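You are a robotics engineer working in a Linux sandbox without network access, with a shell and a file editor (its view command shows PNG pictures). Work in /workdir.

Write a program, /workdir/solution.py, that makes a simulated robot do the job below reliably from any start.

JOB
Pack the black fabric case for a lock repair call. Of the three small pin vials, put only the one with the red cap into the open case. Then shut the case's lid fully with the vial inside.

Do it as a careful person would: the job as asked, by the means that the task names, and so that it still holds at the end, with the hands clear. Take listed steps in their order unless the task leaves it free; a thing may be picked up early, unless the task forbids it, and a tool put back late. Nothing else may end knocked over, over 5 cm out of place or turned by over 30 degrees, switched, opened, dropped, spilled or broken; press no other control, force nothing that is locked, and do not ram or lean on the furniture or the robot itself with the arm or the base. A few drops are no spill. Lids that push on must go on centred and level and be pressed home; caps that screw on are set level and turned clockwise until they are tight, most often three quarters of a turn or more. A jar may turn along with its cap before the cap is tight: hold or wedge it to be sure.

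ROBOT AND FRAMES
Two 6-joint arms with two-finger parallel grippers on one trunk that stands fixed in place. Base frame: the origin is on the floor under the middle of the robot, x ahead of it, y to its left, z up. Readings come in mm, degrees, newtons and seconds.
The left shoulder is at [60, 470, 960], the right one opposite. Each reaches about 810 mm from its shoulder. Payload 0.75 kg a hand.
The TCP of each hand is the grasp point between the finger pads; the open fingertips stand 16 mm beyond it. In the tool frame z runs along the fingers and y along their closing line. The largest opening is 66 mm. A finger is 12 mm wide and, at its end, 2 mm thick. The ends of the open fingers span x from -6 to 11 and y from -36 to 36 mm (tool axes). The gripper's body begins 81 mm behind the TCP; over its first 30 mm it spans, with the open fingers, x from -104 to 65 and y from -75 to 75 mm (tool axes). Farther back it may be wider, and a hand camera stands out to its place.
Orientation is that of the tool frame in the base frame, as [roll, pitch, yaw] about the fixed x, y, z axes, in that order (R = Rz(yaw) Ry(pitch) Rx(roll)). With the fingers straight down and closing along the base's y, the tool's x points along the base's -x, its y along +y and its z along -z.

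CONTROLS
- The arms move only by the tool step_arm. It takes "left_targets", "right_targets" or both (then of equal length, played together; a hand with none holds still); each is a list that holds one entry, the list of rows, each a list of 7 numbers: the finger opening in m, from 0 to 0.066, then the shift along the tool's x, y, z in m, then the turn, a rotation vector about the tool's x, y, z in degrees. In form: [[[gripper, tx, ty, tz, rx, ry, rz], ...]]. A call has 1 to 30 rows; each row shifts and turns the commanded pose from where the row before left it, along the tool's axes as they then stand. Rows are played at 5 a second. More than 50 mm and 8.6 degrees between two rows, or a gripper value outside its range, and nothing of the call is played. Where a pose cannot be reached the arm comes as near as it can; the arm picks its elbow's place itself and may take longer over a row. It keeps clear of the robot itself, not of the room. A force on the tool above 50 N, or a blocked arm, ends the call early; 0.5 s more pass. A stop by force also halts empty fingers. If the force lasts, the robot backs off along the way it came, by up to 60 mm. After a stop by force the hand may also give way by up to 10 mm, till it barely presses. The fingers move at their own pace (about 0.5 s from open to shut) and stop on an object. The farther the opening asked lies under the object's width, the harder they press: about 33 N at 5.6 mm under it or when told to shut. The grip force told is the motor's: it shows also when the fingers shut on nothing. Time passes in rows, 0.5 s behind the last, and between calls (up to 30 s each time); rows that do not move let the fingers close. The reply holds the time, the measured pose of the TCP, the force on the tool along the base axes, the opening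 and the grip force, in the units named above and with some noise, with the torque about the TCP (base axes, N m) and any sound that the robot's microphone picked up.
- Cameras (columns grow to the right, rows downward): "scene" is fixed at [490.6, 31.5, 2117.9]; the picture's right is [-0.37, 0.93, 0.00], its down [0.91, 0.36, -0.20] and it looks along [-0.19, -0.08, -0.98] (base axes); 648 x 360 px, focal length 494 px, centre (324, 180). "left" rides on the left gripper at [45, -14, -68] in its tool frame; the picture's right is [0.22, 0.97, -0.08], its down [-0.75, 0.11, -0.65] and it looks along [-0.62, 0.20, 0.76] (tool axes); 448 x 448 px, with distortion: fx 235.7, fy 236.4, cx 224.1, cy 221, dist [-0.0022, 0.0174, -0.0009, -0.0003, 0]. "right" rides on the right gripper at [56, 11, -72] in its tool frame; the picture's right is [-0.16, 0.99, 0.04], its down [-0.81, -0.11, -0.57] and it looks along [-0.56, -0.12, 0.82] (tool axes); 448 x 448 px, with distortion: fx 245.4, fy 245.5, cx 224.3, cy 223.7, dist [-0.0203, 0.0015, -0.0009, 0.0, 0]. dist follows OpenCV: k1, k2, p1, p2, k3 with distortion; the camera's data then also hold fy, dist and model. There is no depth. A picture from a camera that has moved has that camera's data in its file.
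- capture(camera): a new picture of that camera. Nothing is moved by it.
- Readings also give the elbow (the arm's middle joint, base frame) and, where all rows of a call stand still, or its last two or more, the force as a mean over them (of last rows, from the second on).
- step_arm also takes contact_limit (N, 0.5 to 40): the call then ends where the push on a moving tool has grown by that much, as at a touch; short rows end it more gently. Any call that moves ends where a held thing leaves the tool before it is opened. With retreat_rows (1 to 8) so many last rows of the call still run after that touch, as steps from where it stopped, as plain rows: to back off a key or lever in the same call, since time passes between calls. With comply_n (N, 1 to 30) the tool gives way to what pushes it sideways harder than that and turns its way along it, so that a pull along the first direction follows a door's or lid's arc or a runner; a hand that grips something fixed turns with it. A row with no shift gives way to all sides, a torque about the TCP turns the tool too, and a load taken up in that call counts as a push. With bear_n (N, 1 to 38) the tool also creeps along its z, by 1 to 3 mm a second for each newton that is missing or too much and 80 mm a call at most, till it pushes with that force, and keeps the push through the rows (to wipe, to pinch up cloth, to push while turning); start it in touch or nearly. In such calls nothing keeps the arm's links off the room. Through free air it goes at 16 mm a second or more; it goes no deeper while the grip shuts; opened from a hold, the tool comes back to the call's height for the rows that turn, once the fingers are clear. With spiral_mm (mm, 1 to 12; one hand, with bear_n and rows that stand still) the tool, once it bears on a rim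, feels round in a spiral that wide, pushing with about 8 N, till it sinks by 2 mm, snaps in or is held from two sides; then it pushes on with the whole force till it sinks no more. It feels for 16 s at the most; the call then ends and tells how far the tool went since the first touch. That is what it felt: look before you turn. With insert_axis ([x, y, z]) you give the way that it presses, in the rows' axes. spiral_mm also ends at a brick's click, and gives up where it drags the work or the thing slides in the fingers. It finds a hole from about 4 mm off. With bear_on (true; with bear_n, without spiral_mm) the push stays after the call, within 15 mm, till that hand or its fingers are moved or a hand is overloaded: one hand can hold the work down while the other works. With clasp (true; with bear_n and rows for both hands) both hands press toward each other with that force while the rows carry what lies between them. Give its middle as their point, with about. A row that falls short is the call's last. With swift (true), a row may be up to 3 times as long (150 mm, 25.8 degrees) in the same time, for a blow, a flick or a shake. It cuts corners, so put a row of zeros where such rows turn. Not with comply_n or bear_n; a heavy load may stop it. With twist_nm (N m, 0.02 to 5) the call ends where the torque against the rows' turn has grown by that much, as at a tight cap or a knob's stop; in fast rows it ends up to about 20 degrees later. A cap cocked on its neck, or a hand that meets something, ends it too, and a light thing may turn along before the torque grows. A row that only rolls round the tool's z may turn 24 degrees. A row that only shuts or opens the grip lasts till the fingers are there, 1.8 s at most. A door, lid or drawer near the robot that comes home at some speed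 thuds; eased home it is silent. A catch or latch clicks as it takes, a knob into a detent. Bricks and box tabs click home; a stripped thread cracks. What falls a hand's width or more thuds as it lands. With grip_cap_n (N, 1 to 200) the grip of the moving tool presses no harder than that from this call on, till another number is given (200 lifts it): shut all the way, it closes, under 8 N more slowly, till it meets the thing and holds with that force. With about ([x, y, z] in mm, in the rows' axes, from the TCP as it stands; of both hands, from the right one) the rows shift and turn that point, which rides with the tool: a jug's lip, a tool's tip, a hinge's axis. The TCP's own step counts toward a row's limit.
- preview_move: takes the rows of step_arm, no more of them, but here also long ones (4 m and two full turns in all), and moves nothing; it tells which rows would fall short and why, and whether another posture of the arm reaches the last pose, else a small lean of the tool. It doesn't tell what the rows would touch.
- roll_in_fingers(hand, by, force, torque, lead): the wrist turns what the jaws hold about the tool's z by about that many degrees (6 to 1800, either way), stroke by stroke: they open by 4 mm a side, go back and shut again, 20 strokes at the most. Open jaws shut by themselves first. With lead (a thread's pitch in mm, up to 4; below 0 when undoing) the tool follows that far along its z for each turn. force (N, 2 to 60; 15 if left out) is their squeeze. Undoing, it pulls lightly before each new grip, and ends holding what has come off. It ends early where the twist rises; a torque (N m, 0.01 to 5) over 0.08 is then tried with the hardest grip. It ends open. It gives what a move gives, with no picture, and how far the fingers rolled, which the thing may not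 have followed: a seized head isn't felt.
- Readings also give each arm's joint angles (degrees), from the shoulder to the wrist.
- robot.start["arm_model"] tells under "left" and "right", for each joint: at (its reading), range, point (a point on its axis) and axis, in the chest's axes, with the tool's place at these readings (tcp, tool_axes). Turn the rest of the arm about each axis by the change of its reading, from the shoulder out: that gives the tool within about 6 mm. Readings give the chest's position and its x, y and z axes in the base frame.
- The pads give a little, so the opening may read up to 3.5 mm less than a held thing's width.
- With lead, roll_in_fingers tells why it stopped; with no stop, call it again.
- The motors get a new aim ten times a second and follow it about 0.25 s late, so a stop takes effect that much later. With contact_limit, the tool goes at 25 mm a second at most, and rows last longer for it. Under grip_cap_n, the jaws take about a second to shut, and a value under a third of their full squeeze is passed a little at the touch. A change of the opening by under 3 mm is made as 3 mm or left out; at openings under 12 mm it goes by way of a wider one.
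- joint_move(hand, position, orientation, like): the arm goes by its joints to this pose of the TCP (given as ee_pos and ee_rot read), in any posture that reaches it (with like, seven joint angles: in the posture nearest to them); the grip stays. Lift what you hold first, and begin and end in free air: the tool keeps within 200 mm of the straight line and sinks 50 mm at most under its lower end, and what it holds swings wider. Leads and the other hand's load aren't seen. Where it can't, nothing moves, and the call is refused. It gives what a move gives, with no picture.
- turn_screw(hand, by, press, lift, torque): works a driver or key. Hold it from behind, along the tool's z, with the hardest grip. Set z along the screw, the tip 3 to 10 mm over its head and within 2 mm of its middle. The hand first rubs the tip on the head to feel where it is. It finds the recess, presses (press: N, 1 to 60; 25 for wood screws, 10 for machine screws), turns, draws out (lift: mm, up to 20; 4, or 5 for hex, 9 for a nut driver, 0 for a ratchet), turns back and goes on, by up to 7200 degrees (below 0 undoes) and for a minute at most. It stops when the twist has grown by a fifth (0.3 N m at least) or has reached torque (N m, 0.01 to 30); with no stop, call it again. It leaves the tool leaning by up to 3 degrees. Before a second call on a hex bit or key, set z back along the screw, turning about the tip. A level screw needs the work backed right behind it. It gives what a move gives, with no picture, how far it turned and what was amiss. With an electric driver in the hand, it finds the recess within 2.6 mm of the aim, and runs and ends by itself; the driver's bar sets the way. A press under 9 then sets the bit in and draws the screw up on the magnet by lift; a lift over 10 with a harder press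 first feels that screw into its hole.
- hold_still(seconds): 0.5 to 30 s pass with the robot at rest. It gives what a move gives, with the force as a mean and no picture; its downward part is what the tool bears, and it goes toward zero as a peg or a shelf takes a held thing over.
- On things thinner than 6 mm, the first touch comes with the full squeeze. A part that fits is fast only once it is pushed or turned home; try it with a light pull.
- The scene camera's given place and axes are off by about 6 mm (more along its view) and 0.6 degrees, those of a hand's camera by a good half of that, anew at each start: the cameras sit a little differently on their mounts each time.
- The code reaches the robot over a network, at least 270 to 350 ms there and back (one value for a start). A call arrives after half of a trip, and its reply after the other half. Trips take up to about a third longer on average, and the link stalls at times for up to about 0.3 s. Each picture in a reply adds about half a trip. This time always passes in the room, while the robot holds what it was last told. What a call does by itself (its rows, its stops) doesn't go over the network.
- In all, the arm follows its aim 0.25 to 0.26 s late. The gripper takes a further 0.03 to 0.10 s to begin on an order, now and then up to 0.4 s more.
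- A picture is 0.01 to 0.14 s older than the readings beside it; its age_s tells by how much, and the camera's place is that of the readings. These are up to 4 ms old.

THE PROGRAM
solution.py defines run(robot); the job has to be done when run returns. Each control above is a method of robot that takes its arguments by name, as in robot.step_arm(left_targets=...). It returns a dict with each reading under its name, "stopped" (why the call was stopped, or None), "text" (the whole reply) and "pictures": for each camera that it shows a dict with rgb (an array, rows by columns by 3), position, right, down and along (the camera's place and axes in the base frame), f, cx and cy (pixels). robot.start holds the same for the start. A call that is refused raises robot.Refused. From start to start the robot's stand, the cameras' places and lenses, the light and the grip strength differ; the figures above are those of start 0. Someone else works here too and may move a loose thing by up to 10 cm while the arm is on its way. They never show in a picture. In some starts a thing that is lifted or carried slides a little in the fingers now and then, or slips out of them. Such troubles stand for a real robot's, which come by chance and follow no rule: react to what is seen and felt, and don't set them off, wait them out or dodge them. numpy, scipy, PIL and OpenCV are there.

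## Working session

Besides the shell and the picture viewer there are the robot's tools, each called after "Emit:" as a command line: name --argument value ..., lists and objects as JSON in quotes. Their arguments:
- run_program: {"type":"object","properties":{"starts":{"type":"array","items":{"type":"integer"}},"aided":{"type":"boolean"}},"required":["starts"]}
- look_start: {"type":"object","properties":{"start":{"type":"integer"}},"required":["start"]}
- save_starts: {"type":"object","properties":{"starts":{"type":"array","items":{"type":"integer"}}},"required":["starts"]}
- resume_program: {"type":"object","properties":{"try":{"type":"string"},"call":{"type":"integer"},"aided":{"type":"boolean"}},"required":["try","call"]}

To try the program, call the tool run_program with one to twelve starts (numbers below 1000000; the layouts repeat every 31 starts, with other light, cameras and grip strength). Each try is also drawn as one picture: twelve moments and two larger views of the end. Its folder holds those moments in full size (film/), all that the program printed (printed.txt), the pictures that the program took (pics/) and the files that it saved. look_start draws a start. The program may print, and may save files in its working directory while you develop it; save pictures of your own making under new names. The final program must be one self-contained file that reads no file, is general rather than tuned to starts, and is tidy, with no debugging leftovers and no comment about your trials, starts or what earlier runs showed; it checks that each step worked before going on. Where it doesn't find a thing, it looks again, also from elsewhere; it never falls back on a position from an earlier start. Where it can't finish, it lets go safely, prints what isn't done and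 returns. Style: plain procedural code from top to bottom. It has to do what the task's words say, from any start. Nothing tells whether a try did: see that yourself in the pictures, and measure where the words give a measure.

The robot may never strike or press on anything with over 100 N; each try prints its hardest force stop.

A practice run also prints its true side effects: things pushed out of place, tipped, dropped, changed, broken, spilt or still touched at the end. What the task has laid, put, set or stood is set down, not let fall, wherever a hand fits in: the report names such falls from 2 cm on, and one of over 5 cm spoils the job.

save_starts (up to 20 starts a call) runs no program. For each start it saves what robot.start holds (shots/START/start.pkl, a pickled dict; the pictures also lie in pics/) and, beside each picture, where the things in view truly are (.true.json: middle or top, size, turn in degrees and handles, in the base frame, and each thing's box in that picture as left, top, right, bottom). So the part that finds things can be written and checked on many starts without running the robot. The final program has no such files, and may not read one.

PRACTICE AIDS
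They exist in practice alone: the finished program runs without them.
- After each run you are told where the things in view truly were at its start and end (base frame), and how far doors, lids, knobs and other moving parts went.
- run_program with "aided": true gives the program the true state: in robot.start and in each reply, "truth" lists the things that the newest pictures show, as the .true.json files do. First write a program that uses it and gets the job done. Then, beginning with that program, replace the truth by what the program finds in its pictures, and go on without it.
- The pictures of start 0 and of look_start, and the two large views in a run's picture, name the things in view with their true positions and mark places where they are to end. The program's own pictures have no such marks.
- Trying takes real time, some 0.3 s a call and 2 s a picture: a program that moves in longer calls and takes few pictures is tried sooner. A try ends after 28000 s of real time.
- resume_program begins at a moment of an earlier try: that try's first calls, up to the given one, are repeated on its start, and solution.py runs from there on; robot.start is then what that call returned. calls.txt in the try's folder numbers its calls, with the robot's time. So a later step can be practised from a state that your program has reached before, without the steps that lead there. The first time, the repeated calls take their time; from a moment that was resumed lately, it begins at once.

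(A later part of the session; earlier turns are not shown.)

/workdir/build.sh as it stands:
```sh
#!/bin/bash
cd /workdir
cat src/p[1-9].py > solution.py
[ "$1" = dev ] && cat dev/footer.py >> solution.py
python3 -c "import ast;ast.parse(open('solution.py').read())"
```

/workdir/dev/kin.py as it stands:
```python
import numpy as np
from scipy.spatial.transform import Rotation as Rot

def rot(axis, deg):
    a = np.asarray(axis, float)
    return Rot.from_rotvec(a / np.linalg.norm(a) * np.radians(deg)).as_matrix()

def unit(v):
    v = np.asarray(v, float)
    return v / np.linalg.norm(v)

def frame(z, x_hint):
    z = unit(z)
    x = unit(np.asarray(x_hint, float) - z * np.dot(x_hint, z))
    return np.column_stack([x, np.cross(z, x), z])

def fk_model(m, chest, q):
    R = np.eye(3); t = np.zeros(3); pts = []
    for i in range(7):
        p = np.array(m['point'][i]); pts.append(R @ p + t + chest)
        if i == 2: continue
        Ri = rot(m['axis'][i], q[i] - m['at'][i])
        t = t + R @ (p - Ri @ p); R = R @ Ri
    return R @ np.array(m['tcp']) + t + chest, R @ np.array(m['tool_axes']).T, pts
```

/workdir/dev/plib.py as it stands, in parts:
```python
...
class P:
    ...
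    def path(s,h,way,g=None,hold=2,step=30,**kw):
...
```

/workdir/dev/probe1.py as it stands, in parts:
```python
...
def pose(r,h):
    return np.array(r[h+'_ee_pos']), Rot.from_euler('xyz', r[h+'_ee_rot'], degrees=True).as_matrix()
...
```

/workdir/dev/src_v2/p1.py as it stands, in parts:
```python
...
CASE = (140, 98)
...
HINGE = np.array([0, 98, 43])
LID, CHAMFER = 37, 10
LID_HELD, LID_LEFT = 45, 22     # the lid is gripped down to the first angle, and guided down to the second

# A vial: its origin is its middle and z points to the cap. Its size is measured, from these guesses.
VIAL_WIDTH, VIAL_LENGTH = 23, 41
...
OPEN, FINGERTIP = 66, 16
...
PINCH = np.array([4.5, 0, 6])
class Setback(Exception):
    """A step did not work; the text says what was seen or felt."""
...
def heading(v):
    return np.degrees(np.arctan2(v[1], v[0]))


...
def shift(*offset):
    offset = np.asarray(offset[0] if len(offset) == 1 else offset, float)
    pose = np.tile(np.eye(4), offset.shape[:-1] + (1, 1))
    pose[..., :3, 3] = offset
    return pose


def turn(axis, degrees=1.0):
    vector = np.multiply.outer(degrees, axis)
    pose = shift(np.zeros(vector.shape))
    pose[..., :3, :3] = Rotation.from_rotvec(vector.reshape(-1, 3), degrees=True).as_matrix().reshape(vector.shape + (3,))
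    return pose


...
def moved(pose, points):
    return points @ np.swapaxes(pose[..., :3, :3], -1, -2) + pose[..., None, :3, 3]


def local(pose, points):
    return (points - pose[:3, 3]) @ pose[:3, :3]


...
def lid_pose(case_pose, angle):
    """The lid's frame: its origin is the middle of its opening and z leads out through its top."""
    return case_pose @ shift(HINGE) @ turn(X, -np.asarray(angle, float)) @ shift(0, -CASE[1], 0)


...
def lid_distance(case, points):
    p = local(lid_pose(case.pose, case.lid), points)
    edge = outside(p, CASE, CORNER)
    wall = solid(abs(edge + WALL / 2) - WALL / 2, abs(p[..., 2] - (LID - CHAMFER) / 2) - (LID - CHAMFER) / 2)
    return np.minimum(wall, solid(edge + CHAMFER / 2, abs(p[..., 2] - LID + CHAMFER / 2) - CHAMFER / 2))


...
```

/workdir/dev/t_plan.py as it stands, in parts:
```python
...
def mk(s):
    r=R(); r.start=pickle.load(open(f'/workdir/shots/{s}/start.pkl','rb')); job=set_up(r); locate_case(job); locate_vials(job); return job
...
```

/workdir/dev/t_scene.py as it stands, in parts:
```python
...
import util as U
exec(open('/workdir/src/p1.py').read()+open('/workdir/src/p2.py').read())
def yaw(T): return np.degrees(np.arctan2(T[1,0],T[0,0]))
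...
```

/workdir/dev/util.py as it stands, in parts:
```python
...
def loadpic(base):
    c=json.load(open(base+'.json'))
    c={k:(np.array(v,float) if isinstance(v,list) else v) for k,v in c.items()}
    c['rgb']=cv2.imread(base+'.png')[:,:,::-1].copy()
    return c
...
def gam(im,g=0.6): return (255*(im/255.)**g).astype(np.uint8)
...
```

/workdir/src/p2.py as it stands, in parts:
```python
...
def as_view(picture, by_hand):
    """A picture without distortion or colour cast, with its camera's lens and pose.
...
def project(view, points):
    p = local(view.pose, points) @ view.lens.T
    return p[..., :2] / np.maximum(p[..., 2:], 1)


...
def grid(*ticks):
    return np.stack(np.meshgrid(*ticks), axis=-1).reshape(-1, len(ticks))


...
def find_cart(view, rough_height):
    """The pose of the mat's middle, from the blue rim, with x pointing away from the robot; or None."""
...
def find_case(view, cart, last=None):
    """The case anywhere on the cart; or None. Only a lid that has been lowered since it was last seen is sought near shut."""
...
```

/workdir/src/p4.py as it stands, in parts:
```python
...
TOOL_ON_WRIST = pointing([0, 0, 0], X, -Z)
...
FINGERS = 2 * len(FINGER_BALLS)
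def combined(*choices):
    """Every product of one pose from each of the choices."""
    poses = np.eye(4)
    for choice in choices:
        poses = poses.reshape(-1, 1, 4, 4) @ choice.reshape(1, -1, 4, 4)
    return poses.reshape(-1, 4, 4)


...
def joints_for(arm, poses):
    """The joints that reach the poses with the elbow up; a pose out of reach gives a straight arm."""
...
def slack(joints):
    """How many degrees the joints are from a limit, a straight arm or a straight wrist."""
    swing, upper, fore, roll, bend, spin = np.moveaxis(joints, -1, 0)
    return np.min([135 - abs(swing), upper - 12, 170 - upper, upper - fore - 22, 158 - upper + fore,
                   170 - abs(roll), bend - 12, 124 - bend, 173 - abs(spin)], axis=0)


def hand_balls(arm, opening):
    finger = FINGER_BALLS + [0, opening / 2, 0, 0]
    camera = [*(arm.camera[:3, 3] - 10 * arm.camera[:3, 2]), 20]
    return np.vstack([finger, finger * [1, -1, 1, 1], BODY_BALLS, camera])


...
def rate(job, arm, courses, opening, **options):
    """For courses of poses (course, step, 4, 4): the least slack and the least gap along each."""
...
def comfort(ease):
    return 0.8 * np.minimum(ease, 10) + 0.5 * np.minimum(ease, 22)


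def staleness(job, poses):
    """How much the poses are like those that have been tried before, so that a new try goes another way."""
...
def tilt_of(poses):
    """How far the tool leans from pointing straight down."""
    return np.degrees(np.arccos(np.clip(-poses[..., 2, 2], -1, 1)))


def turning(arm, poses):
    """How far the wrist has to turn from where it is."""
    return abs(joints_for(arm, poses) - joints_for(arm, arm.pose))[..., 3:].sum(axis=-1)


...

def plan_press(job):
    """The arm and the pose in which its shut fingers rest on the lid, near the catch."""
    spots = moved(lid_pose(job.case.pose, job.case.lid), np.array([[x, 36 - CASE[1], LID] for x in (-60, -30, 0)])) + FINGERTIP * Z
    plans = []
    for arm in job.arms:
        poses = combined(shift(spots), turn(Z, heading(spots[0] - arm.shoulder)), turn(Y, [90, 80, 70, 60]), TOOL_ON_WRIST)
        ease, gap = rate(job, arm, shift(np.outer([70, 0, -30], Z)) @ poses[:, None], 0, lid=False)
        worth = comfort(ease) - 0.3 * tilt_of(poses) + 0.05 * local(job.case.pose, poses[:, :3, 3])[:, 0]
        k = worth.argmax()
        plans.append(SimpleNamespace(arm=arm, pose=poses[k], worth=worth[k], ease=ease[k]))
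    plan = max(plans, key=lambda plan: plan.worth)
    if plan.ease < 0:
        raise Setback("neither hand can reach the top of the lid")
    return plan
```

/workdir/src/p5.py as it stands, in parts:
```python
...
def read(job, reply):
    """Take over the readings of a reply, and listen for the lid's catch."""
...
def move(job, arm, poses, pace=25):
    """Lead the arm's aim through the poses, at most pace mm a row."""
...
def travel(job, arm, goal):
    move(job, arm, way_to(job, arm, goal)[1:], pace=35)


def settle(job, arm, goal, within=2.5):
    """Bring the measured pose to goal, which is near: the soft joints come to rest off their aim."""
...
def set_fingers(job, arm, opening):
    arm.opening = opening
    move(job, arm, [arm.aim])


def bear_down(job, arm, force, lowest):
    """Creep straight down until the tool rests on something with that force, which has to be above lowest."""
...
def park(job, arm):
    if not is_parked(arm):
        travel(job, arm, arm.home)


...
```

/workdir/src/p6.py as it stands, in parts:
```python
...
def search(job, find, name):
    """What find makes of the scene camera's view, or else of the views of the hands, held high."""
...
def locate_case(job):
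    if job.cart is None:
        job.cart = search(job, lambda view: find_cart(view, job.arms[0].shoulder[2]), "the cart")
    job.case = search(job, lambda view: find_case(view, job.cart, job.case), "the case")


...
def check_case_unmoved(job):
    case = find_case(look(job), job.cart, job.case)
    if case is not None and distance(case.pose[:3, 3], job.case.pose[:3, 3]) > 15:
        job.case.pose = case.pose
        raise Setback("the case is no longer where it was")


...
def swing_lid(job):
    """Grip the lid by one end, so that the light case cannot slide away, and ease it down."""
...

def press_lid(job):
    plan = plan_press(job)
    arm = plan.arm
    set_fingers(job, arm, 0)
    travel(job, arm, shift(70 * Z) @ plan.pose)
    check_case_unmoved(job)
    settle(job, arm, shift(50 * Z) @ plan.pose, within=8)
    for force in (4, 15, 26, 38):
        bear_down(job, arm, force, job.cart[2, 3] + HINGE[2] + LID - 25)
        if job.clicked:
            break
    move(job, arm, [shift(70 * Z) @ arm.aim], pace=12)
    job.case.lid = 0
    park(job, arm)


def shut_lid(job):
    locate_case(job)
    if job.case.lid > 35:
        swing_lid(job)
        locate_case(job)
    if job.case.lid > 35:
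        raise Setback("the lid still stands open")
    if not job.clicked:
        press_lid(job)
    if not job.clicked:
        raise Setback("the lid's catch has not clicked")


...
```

View /workdir/runs/025_start101/film.png

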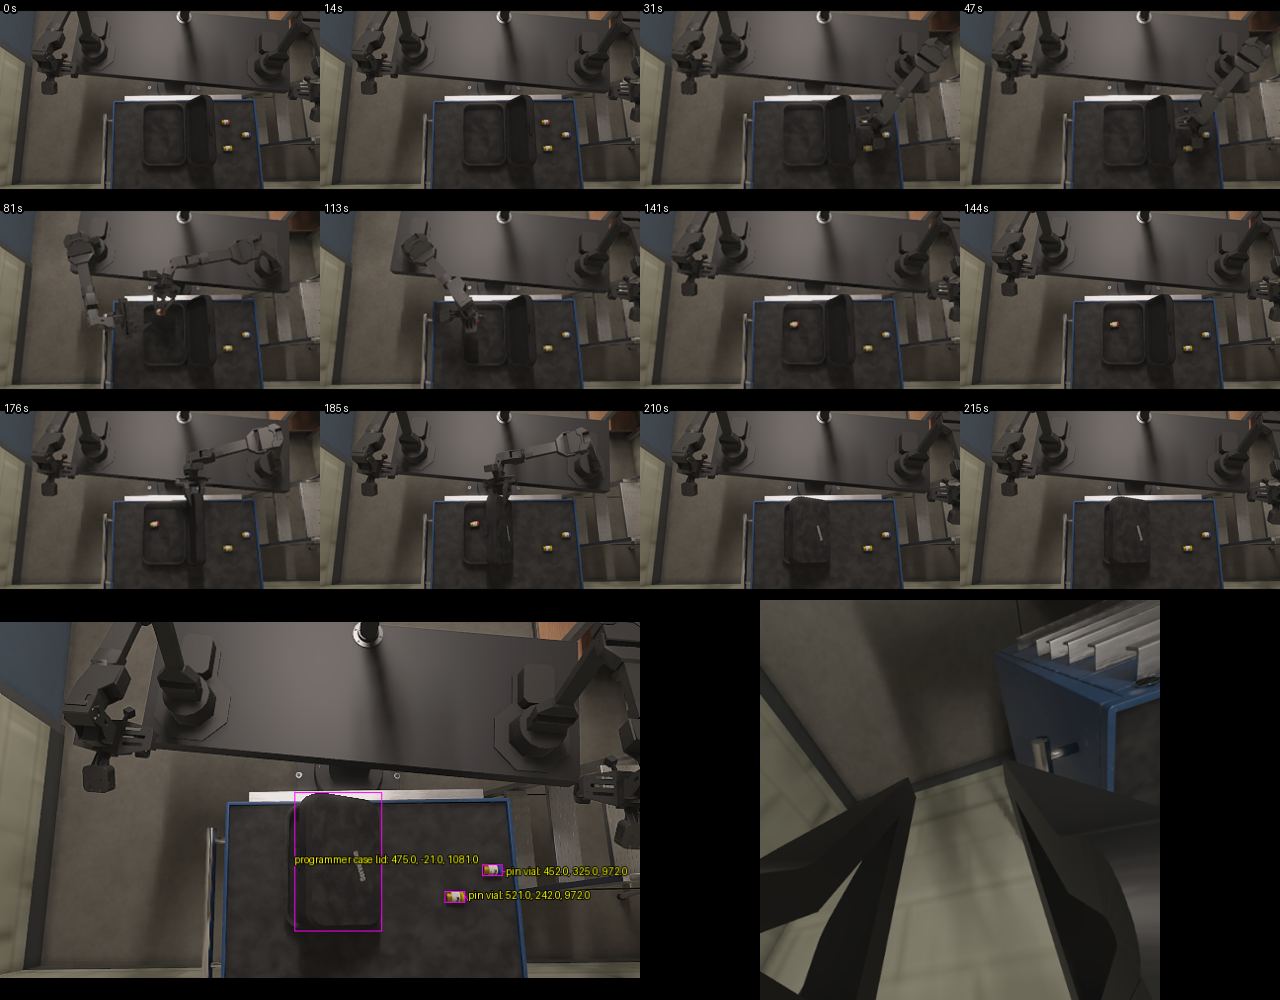

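```bash
cd /workdir && cat > dev/sub.py <<'EOF'
def sub(f,*pairs):
    s=open(f).read()
    for a,b in zip(pairs[::2],pairs[1::2]):
        assert s.count(a)==1,(f,a,s.count(a)); s=s.replace(a,b)
    open(f,'w').write(s)
def redef(f,name,text):
    import re
    s=open(f).read()
    m=re.search(r'^def '+name+r'\(.*?(?=^\S|\Z)',s[0:],re.S|re.M)
    i=s.index('def '+name+'(')
    m=re.compile(r'\n\n\n\S|\n*\Z').search(s,i)
    open(f,'w').write(s[:i]+text.strip('\n')+s[m.start():])
EOF
python3 - <<'EOF'
import sys; sys.path.insert(0,'dev')
from sub import *
redef('src/p4.py','plan_press','''
def plan_press(job):
    """The arm and the poses in which its shut fingers follow a spot on the lid, near the catch, till it is almost shut."""
    lids = lid_pose(job.case.pose, [*np.linspace(job.case.lid + 25, 10, 6), -10])
    arcs = shift(moved(lids, grid([-60, -30, 0], [36 - CASE[1]], [LID]))).swapaxes(0, 1)
    upward = lid_pose(job.case.pose, [job.case.lid + 8, 0])[:, :3, 2]
    plans = []
    for arm in job.arms:
        yaws = heading(job.case.pose[:3, 3] - arm.shoulder) + np.arange(-30, 31, 30)
        holds = combined(turn(Z, yaws), turn(Y, np.arange(40, 91, 10)), TOOL_ON_WRIST, turn(Z, np.arange(-135, 136, 45)),
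                         shift(-PINCH[0], 0, -FINGERTIP))
        body = hand_balls(arm, 0)[FINGERS:]
        headroom = (moved(holds, body[:, :3]) @ upward.T - body[:, 3:]).min(axis=(1, 2))
        courses = np.concatenate([arc @ holds[:, None] for arc in arcs])
        ease, gap = rate(job, arm, courses, 0, lid=False)
        gap = np.minimum(gap, np.tile(headroom, len(arcs)))
        worth = (comfort(ease) + np.minimum(gap, 30) - 0.3 * tilt_of(courses[:, 0]) - 0.02 * turning(arm, courses[:, 0])
                 + 0.05 * local(job.case.pose, courses[:, 0, :3, 3])[:, 0] - staleness(job, courses[:, 0]))
        k = worth.argmax()
        plans.append(SimpleNamespace(arm=arm, course=courses[k, :-1], worth=worth[k], gap=gap[k]))
    plan = max(plans, key=lambda plan: plan.worth)
    if plan.gap < 0:
        raise Setback("neither hand can reach the top of the lid")
    job.tried.append(plan.course[0])
    return plan
''')
redef('src/p6.py','press_lid','''
def press_lid(job):
    """Push the lid down along its arc, then press ever harder till the catch clicks."""
    plan = plan_press(job)
    arm, start = plan.arm, plan.course[0]
    set_fingers(job, arm, 0)
    travel(job, arm, start)
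    check_case_unmoved(job)
    settle(job, arm, start, within=8)
    move(job, arm, shift((arm.aim - start)[:3, 3]) @ plan.course, pace=8)
    for force in (4, 15, 26, 38):
        bear_down(job, arm, force, job.cart[2, 3] + HINGE[2] + LID - 25)
        if job.clicked:
            break
    move(job, arm, [shift(70 * Z) @ arm.aim], pace=12)
    job.case.lid = 0
    park(job, arm)
''')
sub('src/p6.py','''    if job.case.lid > 35:
        swing_lid(job)
        locate_case(job)
    if job.case.lid > 35:
''','''    if job.case.lid > LID_PUSHED:
        swing_lid(job)
        locate_case(job)
    if job.case.lid > LID_PUSHED:
''')
sub('src/p1.py','''guided down to the second
''','''guided down to the second
LID_PUSHED = 55                 # below this angle a push on the lid doesn't make the case slide
''')
EOF
cat dev/lidmode.py; cat > dev/t_press.py <<'EOF'
import sys; sys.path.insert(0,'/workdir/dev')
from t_plan import *
for s in range(31):
    job=mk(s); out=str(s)
    for lid in (0,30,55):
        job.case.lid=lid; job.tried=[]
        try:
            t=time.time(); p=plan_press(job); j=joints_for(p.arm,p.course)
            out+=f' | {lid}: {p.arm.side[0]} tilt {tilt_of(p.course[0]):.0f} gap {p.gap:.0f} ease {slack(j).min():.0f} spin {j[0,5]:.0f} x {local(job.case.pose,(p.course[0]@shift(4.5,0,16))[:3,3])[0]:.0f}'
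        except Setback as e: out+=f' | {lid}: none'
    print(out,f'{time.time()-t:.1f}s',flush=True)
EOF
python3 dev/t_press.py
```

```text
# ---- lid only, with truth along the way
def pack_vial(job):
    locate_case(job); locate_vials(job)
0 | 0: r tilt 10 gap 32 ease 19 spin -3 x -0 | 30: r tilt 20 gap 26 ease 8 spin 39 x -60 | 55: none 0.0s
1 | 0: r tilt 30 gap 29 ease 25 spin 46 x -30 | 30: l tilt 40 gap 34 ease 25 spin -44 x -30 | 55: l tilt 40 gap 30 ease 26 spin -36 x -30 0.0s
2 | 0: r tilt 40 gap 27 ease 21 spin 44 x -30 | 30: none | 55: none 0.0s
3 | 0: r tilt 20 gap 31 ease 26 spin 2 x -60 | 30: r tilt 40 gap 7 ease 15 spin 44 x -60 | 55: none 0.0s
4 | 0: r tilt 20 gap 31 ease 23 spin -3 x 0 | 30: r tilt 30 gap 14 ease 4 spin 39 x -60 | 55: none 0.0s
5 | 0: r tilt 20 gap 31 ease 16 spin 2 x -60 | 30: r tilt 40 gap 6 ease 0 spin 40 x -60 | 55: none 0.0s
6 | 0: r tilt 20 gap 31 ease 22 spin -1 x -30 | 30: r tilt 40 gap 6 ease 20 spin 45 x -60 | 55: none 0.0s
7 | 0: r tilt 30 gap 29 ease 26 spin 45 x -30 | 30: l tilt 40 gap 33 ease 24 spin -49 x -60 | 55: l tilt 40 gap 33 ease 24 spin -43 x -60 0.0s
8 | 0: r tilt 30 gap 29 ease 22 spin 44 x -30 | 30: l tilt 50 gap 19 ease 3 spin -49 x -60 | 55: l tilt 50 gap 19 ease 4 spin -43 x -60 0.0s
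9 | 0: r tilt 10 gap 32 ease 19 spin 1 x -60 | 30: r tilt 30 gap 20 ease 8 spin 40 x -60 | 55: none 0.0s
10 | 0: r tilt 30 gap 29 ease 23 spin 48 x -60 | 30: l tilt 40 gap 30 ease 12 spin -92 x -60 | 55: l tilt 40 gap 26 ease 10 spin -40 x -60 0.0s
11 | 0: r tilt 10 gap 32 ease 22 spin 0 x -30 | 30: l tilt 50 gap 23 ease 24 spin -50 x -60 | 55: l tilt 50 gap 23 ease 24 spin -43 x -60 0.0s
12 | 0: r tilt 30 gap 30 ease 20 spin -87 x -60 | 30: l tilt 50 gap 20 ease 18 spin -48 x -60 | 55: l tilt 50 gap 20 ease 18 spin -39 x -60 0.0s
13 | 0: r tilt 30 gap 30 ease 21 spin -88 x -60 | 30: none | 55: none 0.0s
14 | 0: r tilt 30 gap 29 ease 21 spin 44 x -30 | 30: none | 55: none 0.0s
15 | 0: r tilt 30 gap 29 ease 26 spin 1 x -60 | 30: none | 55: l tilt 50 gap 1 ease 2 spin -133 x -60 0.0s
16 | 0: r tilt 10 gap 32 ease 20 spin -2 x 0 | 30: r tilt 30 gap 13 ease 20 spin 43 x -60 | 55: l tilt 50 gap 22 ease 15 spin -42 x -60 0.0s
17 | 0: r tilt 20 gap 31 ease 24 spin -1 x -30 | 30: r tilt 40 gap 8 ease 22 spin 46 x -60 | 55: l tilt 50 gap 9 ease 2 spin -89 x -60 0.0s
18 | 0: r tilt 0 gap 32 ease 17 spin -4 x 0 | 30: r tilt 10 gap 32 ease 20 spin 6 x -30 | 55: r tilt 30 gap 8 ease 25 spin 4 x -0 0.0s
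19 | 0: r tilt 30 gap 29 ease 24 spin 48 x -60 | 30: l tilt 40 gap 34 ease 21 spin -45 x -30 | 55: l tilt 40 gap 34 ease 21 spin -38 x -30 0.0s
20 | 0: r tilt 30 gap 29 ease 15 spin 44 x 0 | 30: l tilt 50 gap 9 ease 15 spin -86 x -60 | 55: none 0.0s
21 | 0: r tilt 20 gap 31 ease 24 spin 2 x -60 | 30: l tilt 50 gap 24 ease 11 spin -49 x -60 | 55: l tilt 50 gap 24 ease 11 spin -43 x -60 0.0s
22 | 0: r tilt 20 gap 31 ease 25 spin 4 x -60 | 30: l tilt 40 gap 30 ease 5 spin -92 x -60 | 55: l tilt 40 gap 29 ease 2 spin -41 x -60 0.0s
23 | 0: r tilt 10 gap 32 ease 25 spin 0 x -30 | 30: r tilt 30 gap 13 ease 19 spin 43 x -60 | 55: l tilt 50 gap 9 ease 3 spin -86 x -60 0.0s
24 | 0: r tilt 20 gap 31 ease 20 spin 3 x -60 | 30: l tilt 40 gap 34 ease 21 spin -48 x -60 | 55: l tilt 40 gap 34 ease 21 spin -42 x -60 0.0s
25 | 0: r tilt 20 gap 31 ease 26 spin -0 x -30 | 30: r tilt 30 gap 16 ease 3 spin 39 x -60 | 55: none 0.0s
26 | 0: r tilt 30 gap 29 ease 21 spin 45 x -30 | 30: l tilt 40 gap 34 ease 23 spin -45 x -30 | 55: l tilt 40 gap 34 ease 23 spin -38 x -30 0.0s
27 | 0: r tilt 10 gap 32 ease 20 spin 1 x -30 | 30: l tilt 50 gap 24 ease 8 spin -48 x -60 | 55: l tilt 50 gap 24 ease 9 spin -41 x -60 0.0s
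28 | 0: r tilt 30 gap 29 ease 24 spin 45 x -30 | 30: l tilt 40 gap 30 ease 14 spin -93 x -60 | 55: l tilt 40 gap 34 ease 12 spin -42 x -60 0.0s
29 | 0: r tilt 10 gap 32 ease 27 spin 2 x -60 | 30: r tilt 30 gap 18 ease 17 spin 42 x -60 | 55: none 0.0s
30 | 0: r tilt 30 gap 29 ease 24 spin 45 x -30 | 30: l tilt 40 gap 34 ease 20 spin -45 x -30 | 55: l tilt 40 gap 34 ease 20 spin -39 x -30 0.0s
```

```bash
cd /workdir && python3 - <<'EOF'
import sys; sys.path.insert(0,'dev')
from sub import *
redef('src/p4.py','plan_press','''
def plan_press(job):
    """The arm and the poses in which its shut fingers follow a spot on the lid's top till it is almost shut."""
    angles = [job.case.lid + 25, *np.linspace(job.case.lid + 10, 10, 4), 0, -10]
    spots = grid([-100, -60, -30, 0], np.array([36, 66]) - CASE[1], [LID])
    arcs = shift(moved(lid_pose(job.case.pose, angles), spots)).swapaxes(0, 1)
    plans = []
    for arm in job.arms:
        yaws = heading(job.case.pose[:3, 3] - arm.shoulder) + np.arange(-30, 31, 30)
        holds = combined(turn(Z, yaws), turn(Y, np.arange(10, 91, 10)), TOOL_ON_WRIST, turn(Z, np.arange(-135, 136, 45)),
                         shift(-PINCH[0], 0, -FINGERTIP))
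        courses = np.concatenate([arc @ holds[:, None] for arc in arcs])
        ease, gap = rate(job, arm, courses, 0, lid=False)
        body, starts = hand_balls(arm, 0)[FINGERS:], courses[:, 0]
        for step in (1, -2):
            case = SimpleNamespace(pose=job.case.pose, lid=angles[step])
            gap = np.minimum(gap, (lid_distance(case, moved(courses[:, step], body[:, :3])) - body[:, 3]).min(axis=1))
        from_catch = np.repeat(spots @ [-0.05, 0.3, 0], len(holds))
        worth = comfort(ease) + np.minimum(gap, 30) - 0.3 * tilt_of(starts) - from_catch - 0.02 * turning(arm, starts) - staleness(job, starts)
        k = worth.argmax()
        plans.append(SimpleNamespace(arm=arm, course=courses[k, :-2], worth=worth[k], gap=gap[k]))
    plan = max(plans, key=lambda plan: plan.worth)
    if plan.gap < 0:
        raise Setback("neither hand can reach the top of the lid")
    job.tried.append(plan.course[0])
    return plan
''')
sub('src/p6.py','for force in (4, 15, 26, 38):','for force in (4, 15, 26, 38) if tilt_of(start) < 55 else (4, 15):')
EOF
sed -i 's/x {local(job.case.pose,(p.course\[0\]@shift(4.5,0,16))\[:3,3\])\[0\]:.0f}/{I(local(lid_pose(job.case.pose,10),(p.course[-1]@shift(4.5,0,16))[:3,3])[:2])}/; s/ tilt / t/; s/ gap / g/; s/ ease / e/; s/ spin / s/' dev/t_press.py; python3 dev/t_press.py
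```

```text
0 | 0: r t10 g32 e19 s-3 [0, -62] | 30: r t30 g32 e20 s-41 [0, -62] | 55: r t40 g29 e26 s-22 [-60, -62] 0.1s
1 | 0: r t30 g31 e24 s1 [-30, -62] | 30: l t30 g34 e21 s-7 [-100, -62] | 55: l t30 g34 e21 s-1 [-100, -62] 0.2s
2 | 0: r t30 g31 e22 s6 [-100, -62] | 30: r t50 g26 e18 s-32 [-100, -62] | 55: l t50 g35 e20 s3 [-100, -32] 0.1s
3 | 0: r t10 g32 e21 s5 [-100, -62] | 30: r t30 g31 e19 s12 [-100, -62] | 55: r t40 g29 e11 s-26 [-100, -62] 0.1s
4 | 0: r t20 g31 e23 s-3 [0, -62] | 30: r t30 g31 e24 s14 [-100, -62] | 55: r t50 g27 e24 s-28 [-60, -62] 0.1s
5 | 0: r t30 g31 e25 s-1 [-30, -62] | 30: r t40 g31 e18 s-36 [-60, -62] | 55: r t50 g26 e20 s-23 [-100, -62] 0.1s
6 | 0: r t20 g31 e22 s-1 [-30, -62] | 30: r t30 g31 e24 s12 [-100, -62] | 55: r t40 g29 e16 s-26 [-100, -62] 0.1s
7 | 0: r t30 g31 e25 s0 [-30, -62] | 30: l t40 g33 e24 s-49 [-60, -62] | 55: l t40 g33 e24 s-43 [-60, -62] 0.2s
8 | 0: r t20 g31 e24 s5 [-100, -62] | 30: r t40 g29 e25 s13 [-100, -62] | 55: r t50 g26 e17 s-24 [-100, -62] 0.1s
9 | 0: r t10 g32 e19 s1 [-60, -62] | 30: r t30 g31 e19 s8 [-60, -62] | 55: r t40 g29 e22 s20 [-100, -62] 0.1s
10 | 0: r t30 g31 e22 s3 [-60, -62] | 30: l t40 g34 e20 s-7 [-100, -62] | 55: l t40 g34 e20 s0 [-100, -62] 0.1s
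11 | 0: r t10 g32 e22 s0 [-30, -62] | 30: r t30 g31 e20 s-39 [-30, -62] | 55: r t40 g29 e23 s-19 [-100, -62] 0.2s
12 | 0: r t30 g31 e18 s2 [-60, -62] | 30: l t50 g30 e27 s-9 [-100, -62] | 55: l t50 g30 e27 s-0 [-100, -62] 0.1s
13 | 0: r t30 g31 e19 s2 [-60, -62] | 30: r t40 g29 e12 s11 [-100, -62] | 55: r t60 g24 e21 s-31 [-100, -62] 0.1s
14 | 0: r t20 g31 e23 s5 [-100, -62] | 30: r t40 g29 e23 s13 [-100, -62] | 55: r t50 g26 e12 s-24 [-100, -62] 0.1s
15 | 0: r t20 g31 e20 s4 [-100, -62] | 30: r t40 g29 e22 s12 [-100, -62] | 55: r t50 g26 e13 s-23 [-100, -62] 0.1s
16 | 0: r t10 g32 e20 s-2 [0, -62] | 30: r t30 g31 e24 s-38 [-30, -62] | 55: r t40 g29 e18 s-23 [-60, -62] 0.2s
17 | 0: r t20 g31 e24 s-1 [-30, -62] | 30: r t30 g31 e25 s13 [-100, -62] | 55: r t40 g29 e18 s-25 [-100, -62] 0.1s
18 | 0: r t0 g32 e17 s-4 [0, -62] | 30: r t10 g32 e20 s6 [-30, -62] | 55: r t20 g31 e19 s27 [0, -62] 0.2s
19 | 0: r t30 g31 e23 s3 [-60, -62] | 30: l t40 g34 e21 s-45 [-30, -62] | 55: l t40 g34 e21 s-38 [-30, -62] 0.1s
20 | 0: r t30 g31 e15 s-1 [0, -62] | 30: l t50 g30 e28 s2 [-100, -62] | 55: l t50 g30 e27 s13 [-100, -62] 0.1s
21 | 0: r t20 g31 e24 s2 [-60, -62] | 30: r t40 g30 e25 s-35 [-60, -62] | 55: r t50 g26 e25 s-24 [-100, -62] 0.1s
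22 | 0: r t20 g31 e25 s4 [-60, -62] | 30: r t40 g29 e23 s-35 [-60, -62] | 55: l t40 g31 e13 s-2 [-100, -62] 0.1s
23 | 0: r t10 g32 e25 s0 [-30, -62] | 30: r t30 g31 e23 s-38 [-30, -62] | 55: r t40 g29 e20 s-29 [-60, -62] 0.1s
24 | 0: r t30 g31 e22 s-3 [0, -62] | 30: l t40 g34 e21 s-48 [-60, -62] | 55: l t40 g34 e22 s-42 [-60, -62] 0.1s
25 | 0: r t20 g31 e26 s-0 [-30, -62] | 30: r t30 g31 e24 s13 [-100, -62] | 55: r t40 g29 e16 s19 [-100, -62] 0.1s
26 | 0: r t30 g31 e21 s0 [-30, -62] | 30: l t40 g34 e23 s-45 [-30, -62] | 55: l t40 g34 e23 s-38 [-30, -62] 0.2s
27 | 0: r t10 g32 e20 s1 [-30, -62] | 30: r t30 g31 e22 s9 [-60, -62] | 55: r t40 g29 e18 s-19 [-100, -62] 0.1s
28 | 0: r t30 g31 e23 s0 [-30, -62] | 30: l t40 g34 e20 s-9 [-100, -62] | 55: l t40 g34 e20 s-3 [-100, -62] 0.1s
29 | 0: r t10 g32 e27 s2 [-60, -62] | 30: r t30 g31 e26 s9 [-60, -62] | 55: r t40 g29 e27 s-20 [-100, -62] 0.1s
30 | 0: r t30 g31 e23 s0 [-30, -62] | 30: l t40 g34 e20 s-45 [-30, -62] | 55: l t40 g34 e20 s-39 [-30, -62] 0.1s
```

```bash
cd /workdir && ./build.sh dev && cat dev/lidmode.py >> solution.py && echo "LID_HELD, LID_LEFT = 58, 40" >> solution.py
```

```text
(no output)
```

Emit:
run_program --starts '[101,2,13,14,20,12]' --aided true

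```text
start 101: the program ran to its end; ended at 116 s after 48 calls; force stops 0; side effects: none; picture: runs/026_start101/film.png
truly, at the start (base frame, mm): pin vial middle [402.0, 228.0, 972.0], turned 6.0 degrees; programmer case top [484.0, -54.0, 973.0], turned 6.0 degrees; programmer case lid middle [466.0, 101.0, 1087.0], turned to 110.0 degrees (shut 0.0, open 110.0); pin vial middle [452.0, 325.0, 972.0], turned 6.0 degrees; pin vial middle [521.0, 242.0, 972.0], turned 6.0 degrees
truly, at the end (base frame, mm): pin vial middle [402.0, 228.0, 972.0], turned 6.0 degrees; programmer case lid middle [480.0, -60.0, 1029.0], turned to -0.0 degrees (shut 0.0, open 110.0); pin vial middle [452.0, 325.0, 972.0], turned 6.0 degrees; pin vial middle [521.0, 242.0, 972.0], turned 6.0 degrees
truly, parts that move: programmer case lid turns from 0 (shut) to 110 (open) degrees: 110 at the start, -0 to 110 on the way, -0 at the end; top tool cabinet drawer slides from 0 (shut) to 375 (open) mm: 0 at the start, 0 to 0 on the way, 0 at the end
The red-capped vial is in the case, and the lid has clicked shut.

start 2: the program ran to its end; ended at 113 s after 48 calls; force stops 0; side effects: none; picture: runs/026_start2/film.png
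truly, at the start (base frame, mm): pin vial middle [546.0, 243.0, 966.0], turned -3.0 degrees; programmer case top [580.0, -51.0, 967.0], turned -3.0 degrees; programmer case lid middle [588.0, 92.0, 1089.0], turned to 101.6 degrees (shut 0.0, open 110.0); pin vial middle [611.0, 329.0, 966.0], turned -3.0 degrees
truly, at the end (base frame, mm): pin vial middle [546.0, 243.0, 966.0], turned -3.0 degrees; programmer case lid middle [601.0, -8.0, 1023.0], turned to -0.0 degrees (shut 0.0, open 110.0); pin vial middle [611.0, 329.0, 966.0], turned -3.0 degrees
truly, parts that move: programmer case lid turns from 0 (shut) to 110 (open) degrees: 101.6 at the start, -0 to 101.6 on the way, -0 at the end; top tool cabinet drawer slides from 0 (shut) to 375 (open) mm: 0 at the start, 0 to 0 on the way, 0 at the end
Setback: the right hand came to no rest on its way down.
The red-capped vial is in the case, and the lid has clicked shut.

start 13: the program ran to its end; ended at 115 s after 46 calls; force stops 0; side effects: none; picture: runs/026_start13/film.png
truly, at the start (base frame, mm): pin vial middle [474.0, 223.0, 968.0], turned 1.0 degrees; programmer case top [528.0, -66.0, 970.0], turned 1.0 degrees; programmer case lid middle [526.0, 90.0, 1084.0], turned to 110.0 degrees (shut 0.0, open 110.0); pin vial middle [533.0, 314.0, 968.0], turned 1.0 degrees; pin vial middle [594.0, 225.0, 968.0], turned 1.0 degrees
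truly, at the end (base frame, mm): pin vial middle [474.0, 223.0, 968.0], turned 1.0 degrees; programmer case lid middle [530.0, -74.0, 1026.0], turned to -0.0 degrees (shut 0.0, open 110.0); pin vial middle [533.0, 314.0, 968.0], turned 1.0 degrees; pin vial middle [594.0, 225.0, 968.0], turned 1.0 degrees
truly, parts that move: programmer case lid turns from 0 (shut) to 110 (open) degrees: 110 at the start, -0 to 110 on the way, -0 at the end; top tool cabinet drawer slides from 0 (shut) to 375 (open) mm: 0 at the start, 0 to 0 on the way, 0 at the end
The red-capped vial is in the case, and the lid has clicked shut.

start 14: the program ran to its end; ended at 76 s after 35 calls; force stops 0; side effects: none; picture: runs/026_start14/film.png
truly, at the start (base frame, mm): pin vial middle [524.0, 191.0, 965.0], turned -5.0 degrees; programmer case top [550.0, -104.0, 965.0], turned -5.0 degrees; programmer case lid middle [562.0, 40.0, 1086.0], turned to 102.7 degrees (shut 0.0, open 110.0); pin vial middle [592.0, 276.0, 965.0], turned -5.0 degrees
truly, at the end (base frame, mm): pin vial middle [524.0, 191.0, 965.0], turned -5.0 degrees; programmer case lid middle [552.0, -107.0, 1021.0], turned to -0.0 degrees (shut 0.0, open 110.0); pin vial middle [592.0, 276.0, 965.0], turned -5.0 degrees
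truly, parts that move: programmer case lid turns from 0 (shut) to 110 (open) degrees: 102.7 at the start, -0 to 102.9 on the way, -0 at the end; top tool cabinet drawer slides from 0 (shut) to 375 (open) mm: 0 at the start, 0 to 0 on the way, 0 at the end
The red-capped vial is in the case, and the lid has clicked shut.

start 20: the program ran to its end; ended at 256 s after 96 calls; force stops 0; side effects: none; picture: runs/026_start20/film.png
truly, at the start (base frame, mm): pin vial middle [634.0, 207.0, 976.0], turned -38.0 degrees; programmer case top [493.0, -53.0, 978.0], turned -38.0 degrees; programmer case lid middle [589.0, 69.0, 1092.0], turned to 110.0 degrees (shut 0.0, open 110.0)
truly, at the end (base frame, mm): pin vial middle [634.0, 207.0, 976.0], turned -38.0 degrees; programmer case lid middle [529.0, 10.0, 1087.0], turned to 35.6 degrees (shut 0.0, open 110.0)
truly, parts that move: programmer case lid turns from 0 (shut) to 110 (open) degrees: 110 at the start, 35.6 to 110 on the way, 35.6 at the end; top tool cabinet drawer slides from 0 (shut) to 375 (open) mm: 0 at the start, 0 to 0 on the way, 0 at the end
Setback: the case is no longer where it was.
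Setback: the right hand came to no rest on its way down.
Setback: the right hand came to no rest on its way down.
Setback: the right hand came to no rest on its way down.
Setback: the right hand came to no rest on its way down.
Not done: the red-capped vial is in the case, but the lid has not clicked shut.

start 12: the program ran to its end; ended at 127 s after 54 calls; force stops 0; side effects: none; picture: runs/026_start12/film.png
truly, at the start (base frame, mm): pin vial middle [476.0, 260.0, 972.0], turned 1.0 degrees; programmer case top [529.0, -31.0, 972.0], turned 1.0 degrees; programmer case lid middle [528.0, 124.0, 1086.0], turned to 110.0 degrees (shut 0.0, open 110.0); pin vial middle [536.0, 351.0, 972.0], turned 1.0 degrees; pin vial middle [596.0, 261.0, 972.0], turned 1.0 degrees
truly, at the end (base frame, mm): pin vial middle [476.0, 260.0, 972.0], turned 1.0 degrees; programmer case lid middle [530.0, -14.0, 1028.0], turned to -0.0 degrees (shut 0.0, open 110.0); pin vial middle [536.0, 351.0, 972.0], turned 1.0 degrees; pin vial middle [596.0, 261.0, 972.0], turned 1.0 degrees
truly, parts that move: programmer case lid turns from 0 (shut) to 110 (open) degrees: 110 at the start, -0 to 110 on the way, -0 at the end; top tool cabinet drawer slides from 0 (shut) to 375 (open) mm: 0 at the start, 0 to 0 on the way, 0 at the end
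Setback: the case is no longer where it was.
Setback: the case is no longer where it was.
The red-capped vial is in the case, and the lid has clicked shut.
```

```bash
cd /workdir && for s in 2 12 20 13 101; do echo == $s; sed -n '/undo_drag at 58/,$p' runs/026_start$s/dbg.txt | grep -v "  move \| > " | sed 's/  */ /g; s/, /,/g' | cut -c1-150 | head -14; done
```

```text
== 2
 29 53.4 undo_drag at 58 drift [-3.3,-15.7] corr [2.0,9.9] [([595.0,29.0,997.0],62.1)]
 35 73.0 locate_case case [566,-69,947] -12 lid 11 fit 0.69 [([594.0,30.0,997.0],37.3)]
 35 73.0 plan_press {'arm': 'right','worth': 49.2,'gap': 29.0}
 39 85.4 check_case_unmoved case [566,-69,947] -12 lid 11 fit 0.69 [([622.0,73.0,997.0],34.2)]
 39 85.4 settle err [-1.5,-0.9,-2.2]
 43 99.2 SETBACK the right hand came to no rest on its way down
 48 112.0 locate_case case [598,-11,947] -19 lid 0 fit 0.58 [([632.0,86.0,997.0],-0.0)]
== 12
 32 59.5 undo_drag at 58 drift [-1.6,-10.8] corr [0.7,4.8] [([544.0,56.0,1004.0],58.3)]
 38 79.0 locate_case case [524,-29,951] -10 lid 0 fit 0.80 [([543.0,56.0,1003.0],40.1)]
 38 79.0 plan_press {'arm': 'right','worth': 52.6,'gap': 30.5}
 42 91.5 SETBACK the case is no longer where it was
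 46 103.0 locate_case case [528,7,951] -17 lid 9 fit 0.76 [([560.0,80.0,1003.0],38.8)]
 46 103.0 plan_press {'arm': 'left','worth': 49.4,'gap': 32.6}
 50 114.7 SETBACK the case is no longer where it was
 54 126.7 locate_case case [520,-10,951] -18 lid 1 fit 1.04 [([560.0,80.0,1003.0],-0.0)]
== 20
 31 55.6 undo_drag at 58 drift [-8.7,-8.4] corr [4.4,4.2] [([549.0,12.0,1012.0],59.2)]
 37 75.0 locate_case case [490,-71,978] -41 lid 7 fit 0.71 [([546.0,14.0,1009.0],43.8)]
 37 75.0 plan_press {'arm': 'right','worth': 53.8,'gap': 29.1}
 41 87.6 SETBACK the case is no longer where it was
 45 99.4 locate_case case [412,-159,978] -40 lid 12 fit 0.73 [([568.0,62.0,1009.0],35.6)]
 45 99.4 plan_press {'arm': 'right','worth': 61.2,'gap': 31.6}
 49 111.5 check_case_unmoved case [412,-159,978] -40 lid 12 fit 0.73 [([568.0,62.0,1009.0],35.6)]
 49 111.5 settle err [-0.7,-3.2,-2.7]
 53 125.1 SETBACK the right hand came to no rest on its way down
 58 137.9 locate_case case [412,-160,978] -40 lid 13 fit 0.76 [([568.0,62.0,1009.0],35.6)]
 58 137.9 plan_press {'arm': 'right','worth': 60.2,'gap': 30.5}
 62 150.2 check_case_unmoved case [412,-160,978] -40 lid 13 fit 0.76 [([568.0,62.0,1009.0],35.6)]
 62 150.2 settle err [-0.1,0.2,-1.5]
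 66 163.9 SETBACK the right hand came to no rest on its way down
== 13
 29 55.6 undo_drag at 58 drift [2.5,-7.9] corr [-0.7,2.2] [([532.0,24.0,1000.0],58.6)]
 35 75.2 locate_case case [533,-68,968] -1 lid 32 fit 0.96 [([531.0,24.0,1000.0],37.9)]
 35 75.2 plan_press {'arm': 'right','worth': 42.0,'gap': 26.5}
 39 87.8 check_case_unmoved case [533,-68,968] -1 lid 32 fit 0.96 [([531.0,24.0,1000.0],37.9)]
 39 87.8 settle err [0.3,-2.3,-6.4]
 43 103.3 bear_down r 4N [430.5,-125.2,1050.2] tilt 51 low 1023 w 0.0 F[8,4,12] 
== 101
 32 59.2 undo_drag at 58 drift [-3.5,-5.5] corr [0.3,0.4] [([480.0,39.0,1004.0],58.4)]
 38 79.0 locate_case case [486,-65,966] -0 lid 36 fit 0.71 [([480.0,39.0,1004.0],41.5)]
 38 79.0 plan_press {'arm': 'right','worth': 45.9,'gap': 29.2}
 42 91.7 check_case_unmoved case [486,-65,966] -0 lid 36 fit 0.71 [([480.0,39.0,1004.0],41.5)]
 42 91.7 settle err [-0.3,0.3,-3.8]
 45 105.1 bear_down r 4N [381.8,-119.3,1056.2] tilt 40 low 1021 w 0.0 F[5,7,11] 
```

```bash
cd /workdir && for s in 2 12 20 13 101; do echo $s $(grep -c . runs/026_start$s/calls.txt) $(ls runs/026_start$s/pics | grep scene.png | tr '\n' ' ' | sed 's/_scene.png//g'); done; ls runs/026_start2/pics | tail -5; sed -n 33,40p runs/026_start2/calls.txt | cut -c1-120
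```

```text
2 48 000 009 010 011 012 013 018 028 030 032 034 042 047 059
12 54 000 009 010 011 012 013 018 032 034 036 038 046 051 056 061 066
20 96 000 009 010 011 012 013 018 030 032 034 036 044 049 054 059 071 076 087 092 103 108
13 46 000 009 010 011 012 013 018 028 030 032 034 042 047
101 48 000 009 010 011 012 013 018 032 034 036 038 046 051
042_scene.png
047_scene.json
047_scene.png
059_scene.json
059_scene.png
33 71.8 s step_arm
34 73.0 s step_arm
35 73.3 s capture
36 76.8 s step_arm
37 84.2 s step_arm
38 85.4 s step_arm
39 85.7 s capture
40 90.6 s step_arm
```

```bash
cd /workdir && cat > dev/t_part.py <<'EOF'
import sys,time,pickle,json,glob; sys.path.insert(0,'/workdir/dev')
import util as U
exec(''.join(open(f'/workdir/src/p{i}.py').read() for i in (1,2,3,4,5,6)))
T=[]
for s,n in ((2,42),(12,46),(20,44),(20,54),(13,42),(101,46)):
    d=f'runs/026_start{s}/pics/'
    v0=as_view(U.loadpic(d+'000_scene'),False); cart=find_cart(v0,960); c0=find_case(v0,cart)
    v=as_view(U.loadpic(d+f'{n:03d}_scene'),False)
    u,w=project(v,c0.pose[:3,3]+50*Z).astype(int)
    im=np.pad(U.gam(np.clip(v.rgb*2.2,0,255)),((120,120),(120,120),(0,0)))[w+30:w+210,u+45:u+205]
    T.append(cv2.resize(im,None,fx=2,fy=2,interpolation=cv2.INTER_CUBIC))
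cv2.imwrite('/tmp/a.png',np.hstack(T)[:,:,::-1])
EOF
python3 dev/t_part.py
```

```text
(no output)
```

View /tmp/a.png

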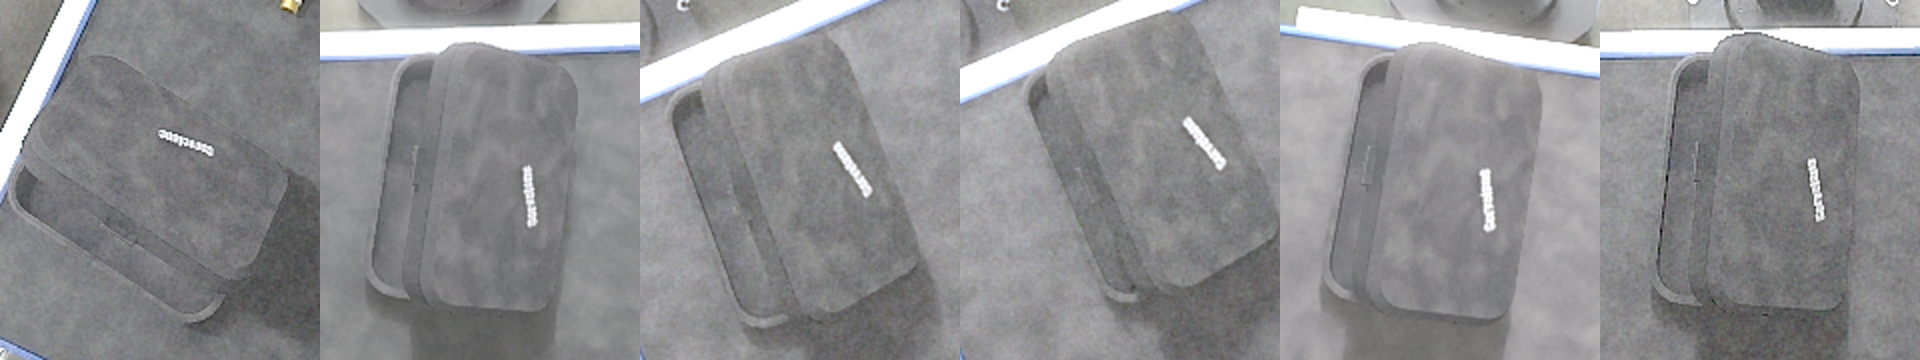

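```bash
cd /workdir && cat runs/026_start2/pics/042_scene.json | tr -d ' \n'; echo; ls runs/026_start2/pics | grep -c true; cat > dev/mkset.py <<'EOF'
import glob,re,ast,pickle,os
S=[]
for d in sorted(glob.glob('runs/0[12]*_start*')):
    if int(d[5:8])<18 or d[5:8] in('023','024') or not os.path.exists(d+'/dbg.txt'): continue
    pics=sorted(glob.glob(d+'/pics/*_scene.png'))[1:]; ev=[]
    for l in open(d+'/dbg.txt'):
        m=re.search(r'\[\((\[.*?\]), ([-\d.]+)\)',l); t=(ast.literal_eval(m.group(1)),float(m.group(2))) if m else None
        if re.search(r'  (locate_case|check_case_unmoved|undo_drag) ',l): ev.append((l.split()[2],t))
        elif '  locate_vials ' in l: ev+=[('v',None)]*2
        elif 'SETBACK the case is no longer' in l: ev.append(('x',None))
    if len(ev)!=len(pics) or not ev or not ev[0][1]: print('skip',d,len(ev),len(pics)); continue
    for p,(k,t) in zip(pics,ev):
        if t and t[1]<70: S.append(dict(d=d,pic=p[:-4],kind=k,pivot=t[0],lid=t[1],pivot0=ev[0][1][0]))
pickle.dump(S,open('dev/lowset.pkl','wb')); print(len(S),sorted(round(s['lid']) for s in S if s['kind']!='undo_drag'))
EOF
python3 dev/mkset.py
```

```text
{"position":[534.3,-171.3,2147.1],"right":[0.9318,0.3629,0.0],"down":[0.3534,-0.9073,-0.2278],"along":[-0.0827,0.2123,-0.9737],"f":494.5,"cx":324.0,"cy":180.0,"age_s":0.098}
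0
skip runs/018_start16 14 15
skip runs/018_start17 14 15
skip runs/018_start21 14 15
skip runs/018_start22 14 15
skip runs/018_start23 14 15
skip runs/018_start82 14 15
skip runs/020_start17 14 15
skip runs/020_start18 14 15
skip runs/020_start2 17 18
skip runs/020_start22 14 15
skip runs/020_start25 14 15
skip runs/020_start27 14 15
skip runs/020_start3 14 15
skip runs/020_start30 14 15
skip runs/022_start12 14 15
skip runs/022_start2 14 15
skip runs/022_start22 14 15
skip runs/022_start25 17 18
skip runs/022_start28 14 15
skip runs/022_start30 14 15
skip runs/022_start33 14 15
skip runs/022_start34 14 15
skip runs/025_start100 14 15
skip runs/025_start101 18 19
skip runs/025_start102 14 15
skip runs/025_start103 14 15
skip runs/025_start104 14 15
skip runs/025_start105 14 15
skip runs/025_start106 14 15
skip runs/025_start107 14 15
skip runs/026_start101 11 12
skip runs/026_start12 14 15
skip runs/026_start13 11 12
skip runs/026_start14 10 11
skip runs/026_start2 12 13
skip runs/026_start20 19 20
0 []
```

```bash
cd /workdir && head -14 runs/026_start2/calls.txt | tr '\n' ';'; head -12 runs/026_start2/dbg.txt | cut -c1-100; ls runs/026_start2/pics | grep png | tr '\n' ' '
```

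```text
1 3.0 s step_arm;2 3.3 s capture;3 6.6 s step_arm;4 9.6 s step_arm;5 9.9 s capture;6 13.2 s step_arm;7 13.5 s capture;8 14.2 s capture;9 15.0 s capture;10 15.5 s capture;11 16.2 s capture;12 18.2 s step_arm;13 25.5 s step_arm;14 26.7 s step_arm;  1   3.0     move l [415.3, 469.6, 1326.3] lag [0, -1, -7] w 65.9 F[-4, -2, -9] 
  3   6.6     move l [301.1, 471.4, 1159.6] lag [0, 1, 2] w 65.9 F[4, -1, 6] 
  4   9.6     move r [415.4, -469.6, 1327.8] lag [1, 1, -6] w 65.9 F[-4, -3, -10] 
  6  13.2     move r [301.3, -469.8, 1161.3] lag [1, 0, 3] w 65.9 F[5, 1, 5] 
  6  13.2   calibrate [[-2.7, 1.5, -1.1], [3.7, 3.1, -1.4]]
  8  13.2   locate_case case [567, -53, 947] -4 lid 102 fit 1.35 [([585.0, 47.0, 997.0], 101.6)]
 10  13.2   locate_vials vial [533, 243, 956] [0.04, 1.0, 0.04] true [546.0, 243.0, 966.0] [23.0, 43
 10  13.2 > shut_lid
 11  13.2     locate_case case [567, -53, 947] -4 lid 102 fit 1.35 [([585.0, 47.0, 997.0], 101.6)]
 11  13.2   > swing_lid
 11  13.2       plan_lid_grip {'arm': 'left', 'grip': [-122, -30, 18], 'start': [369, 102, 1112], 'w
 12  18.2       move l [301.1, 471.4, 1159.6] lag [0, 1, 2] w 65.9 F[5, -1, 5] 
000_left.png 000_right.png 000_scene.png 002_left.png 006_right.png 009_scene.png 010_scene.png 011_scene.png 012_scene.png 013_scene.png 018_scene.png 019_left.png 021_left.png 028_scene.png 030_scene.png 032_scene.png 034_scene.png 042_scene.png 047_scene.png 059_scene.png 
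```

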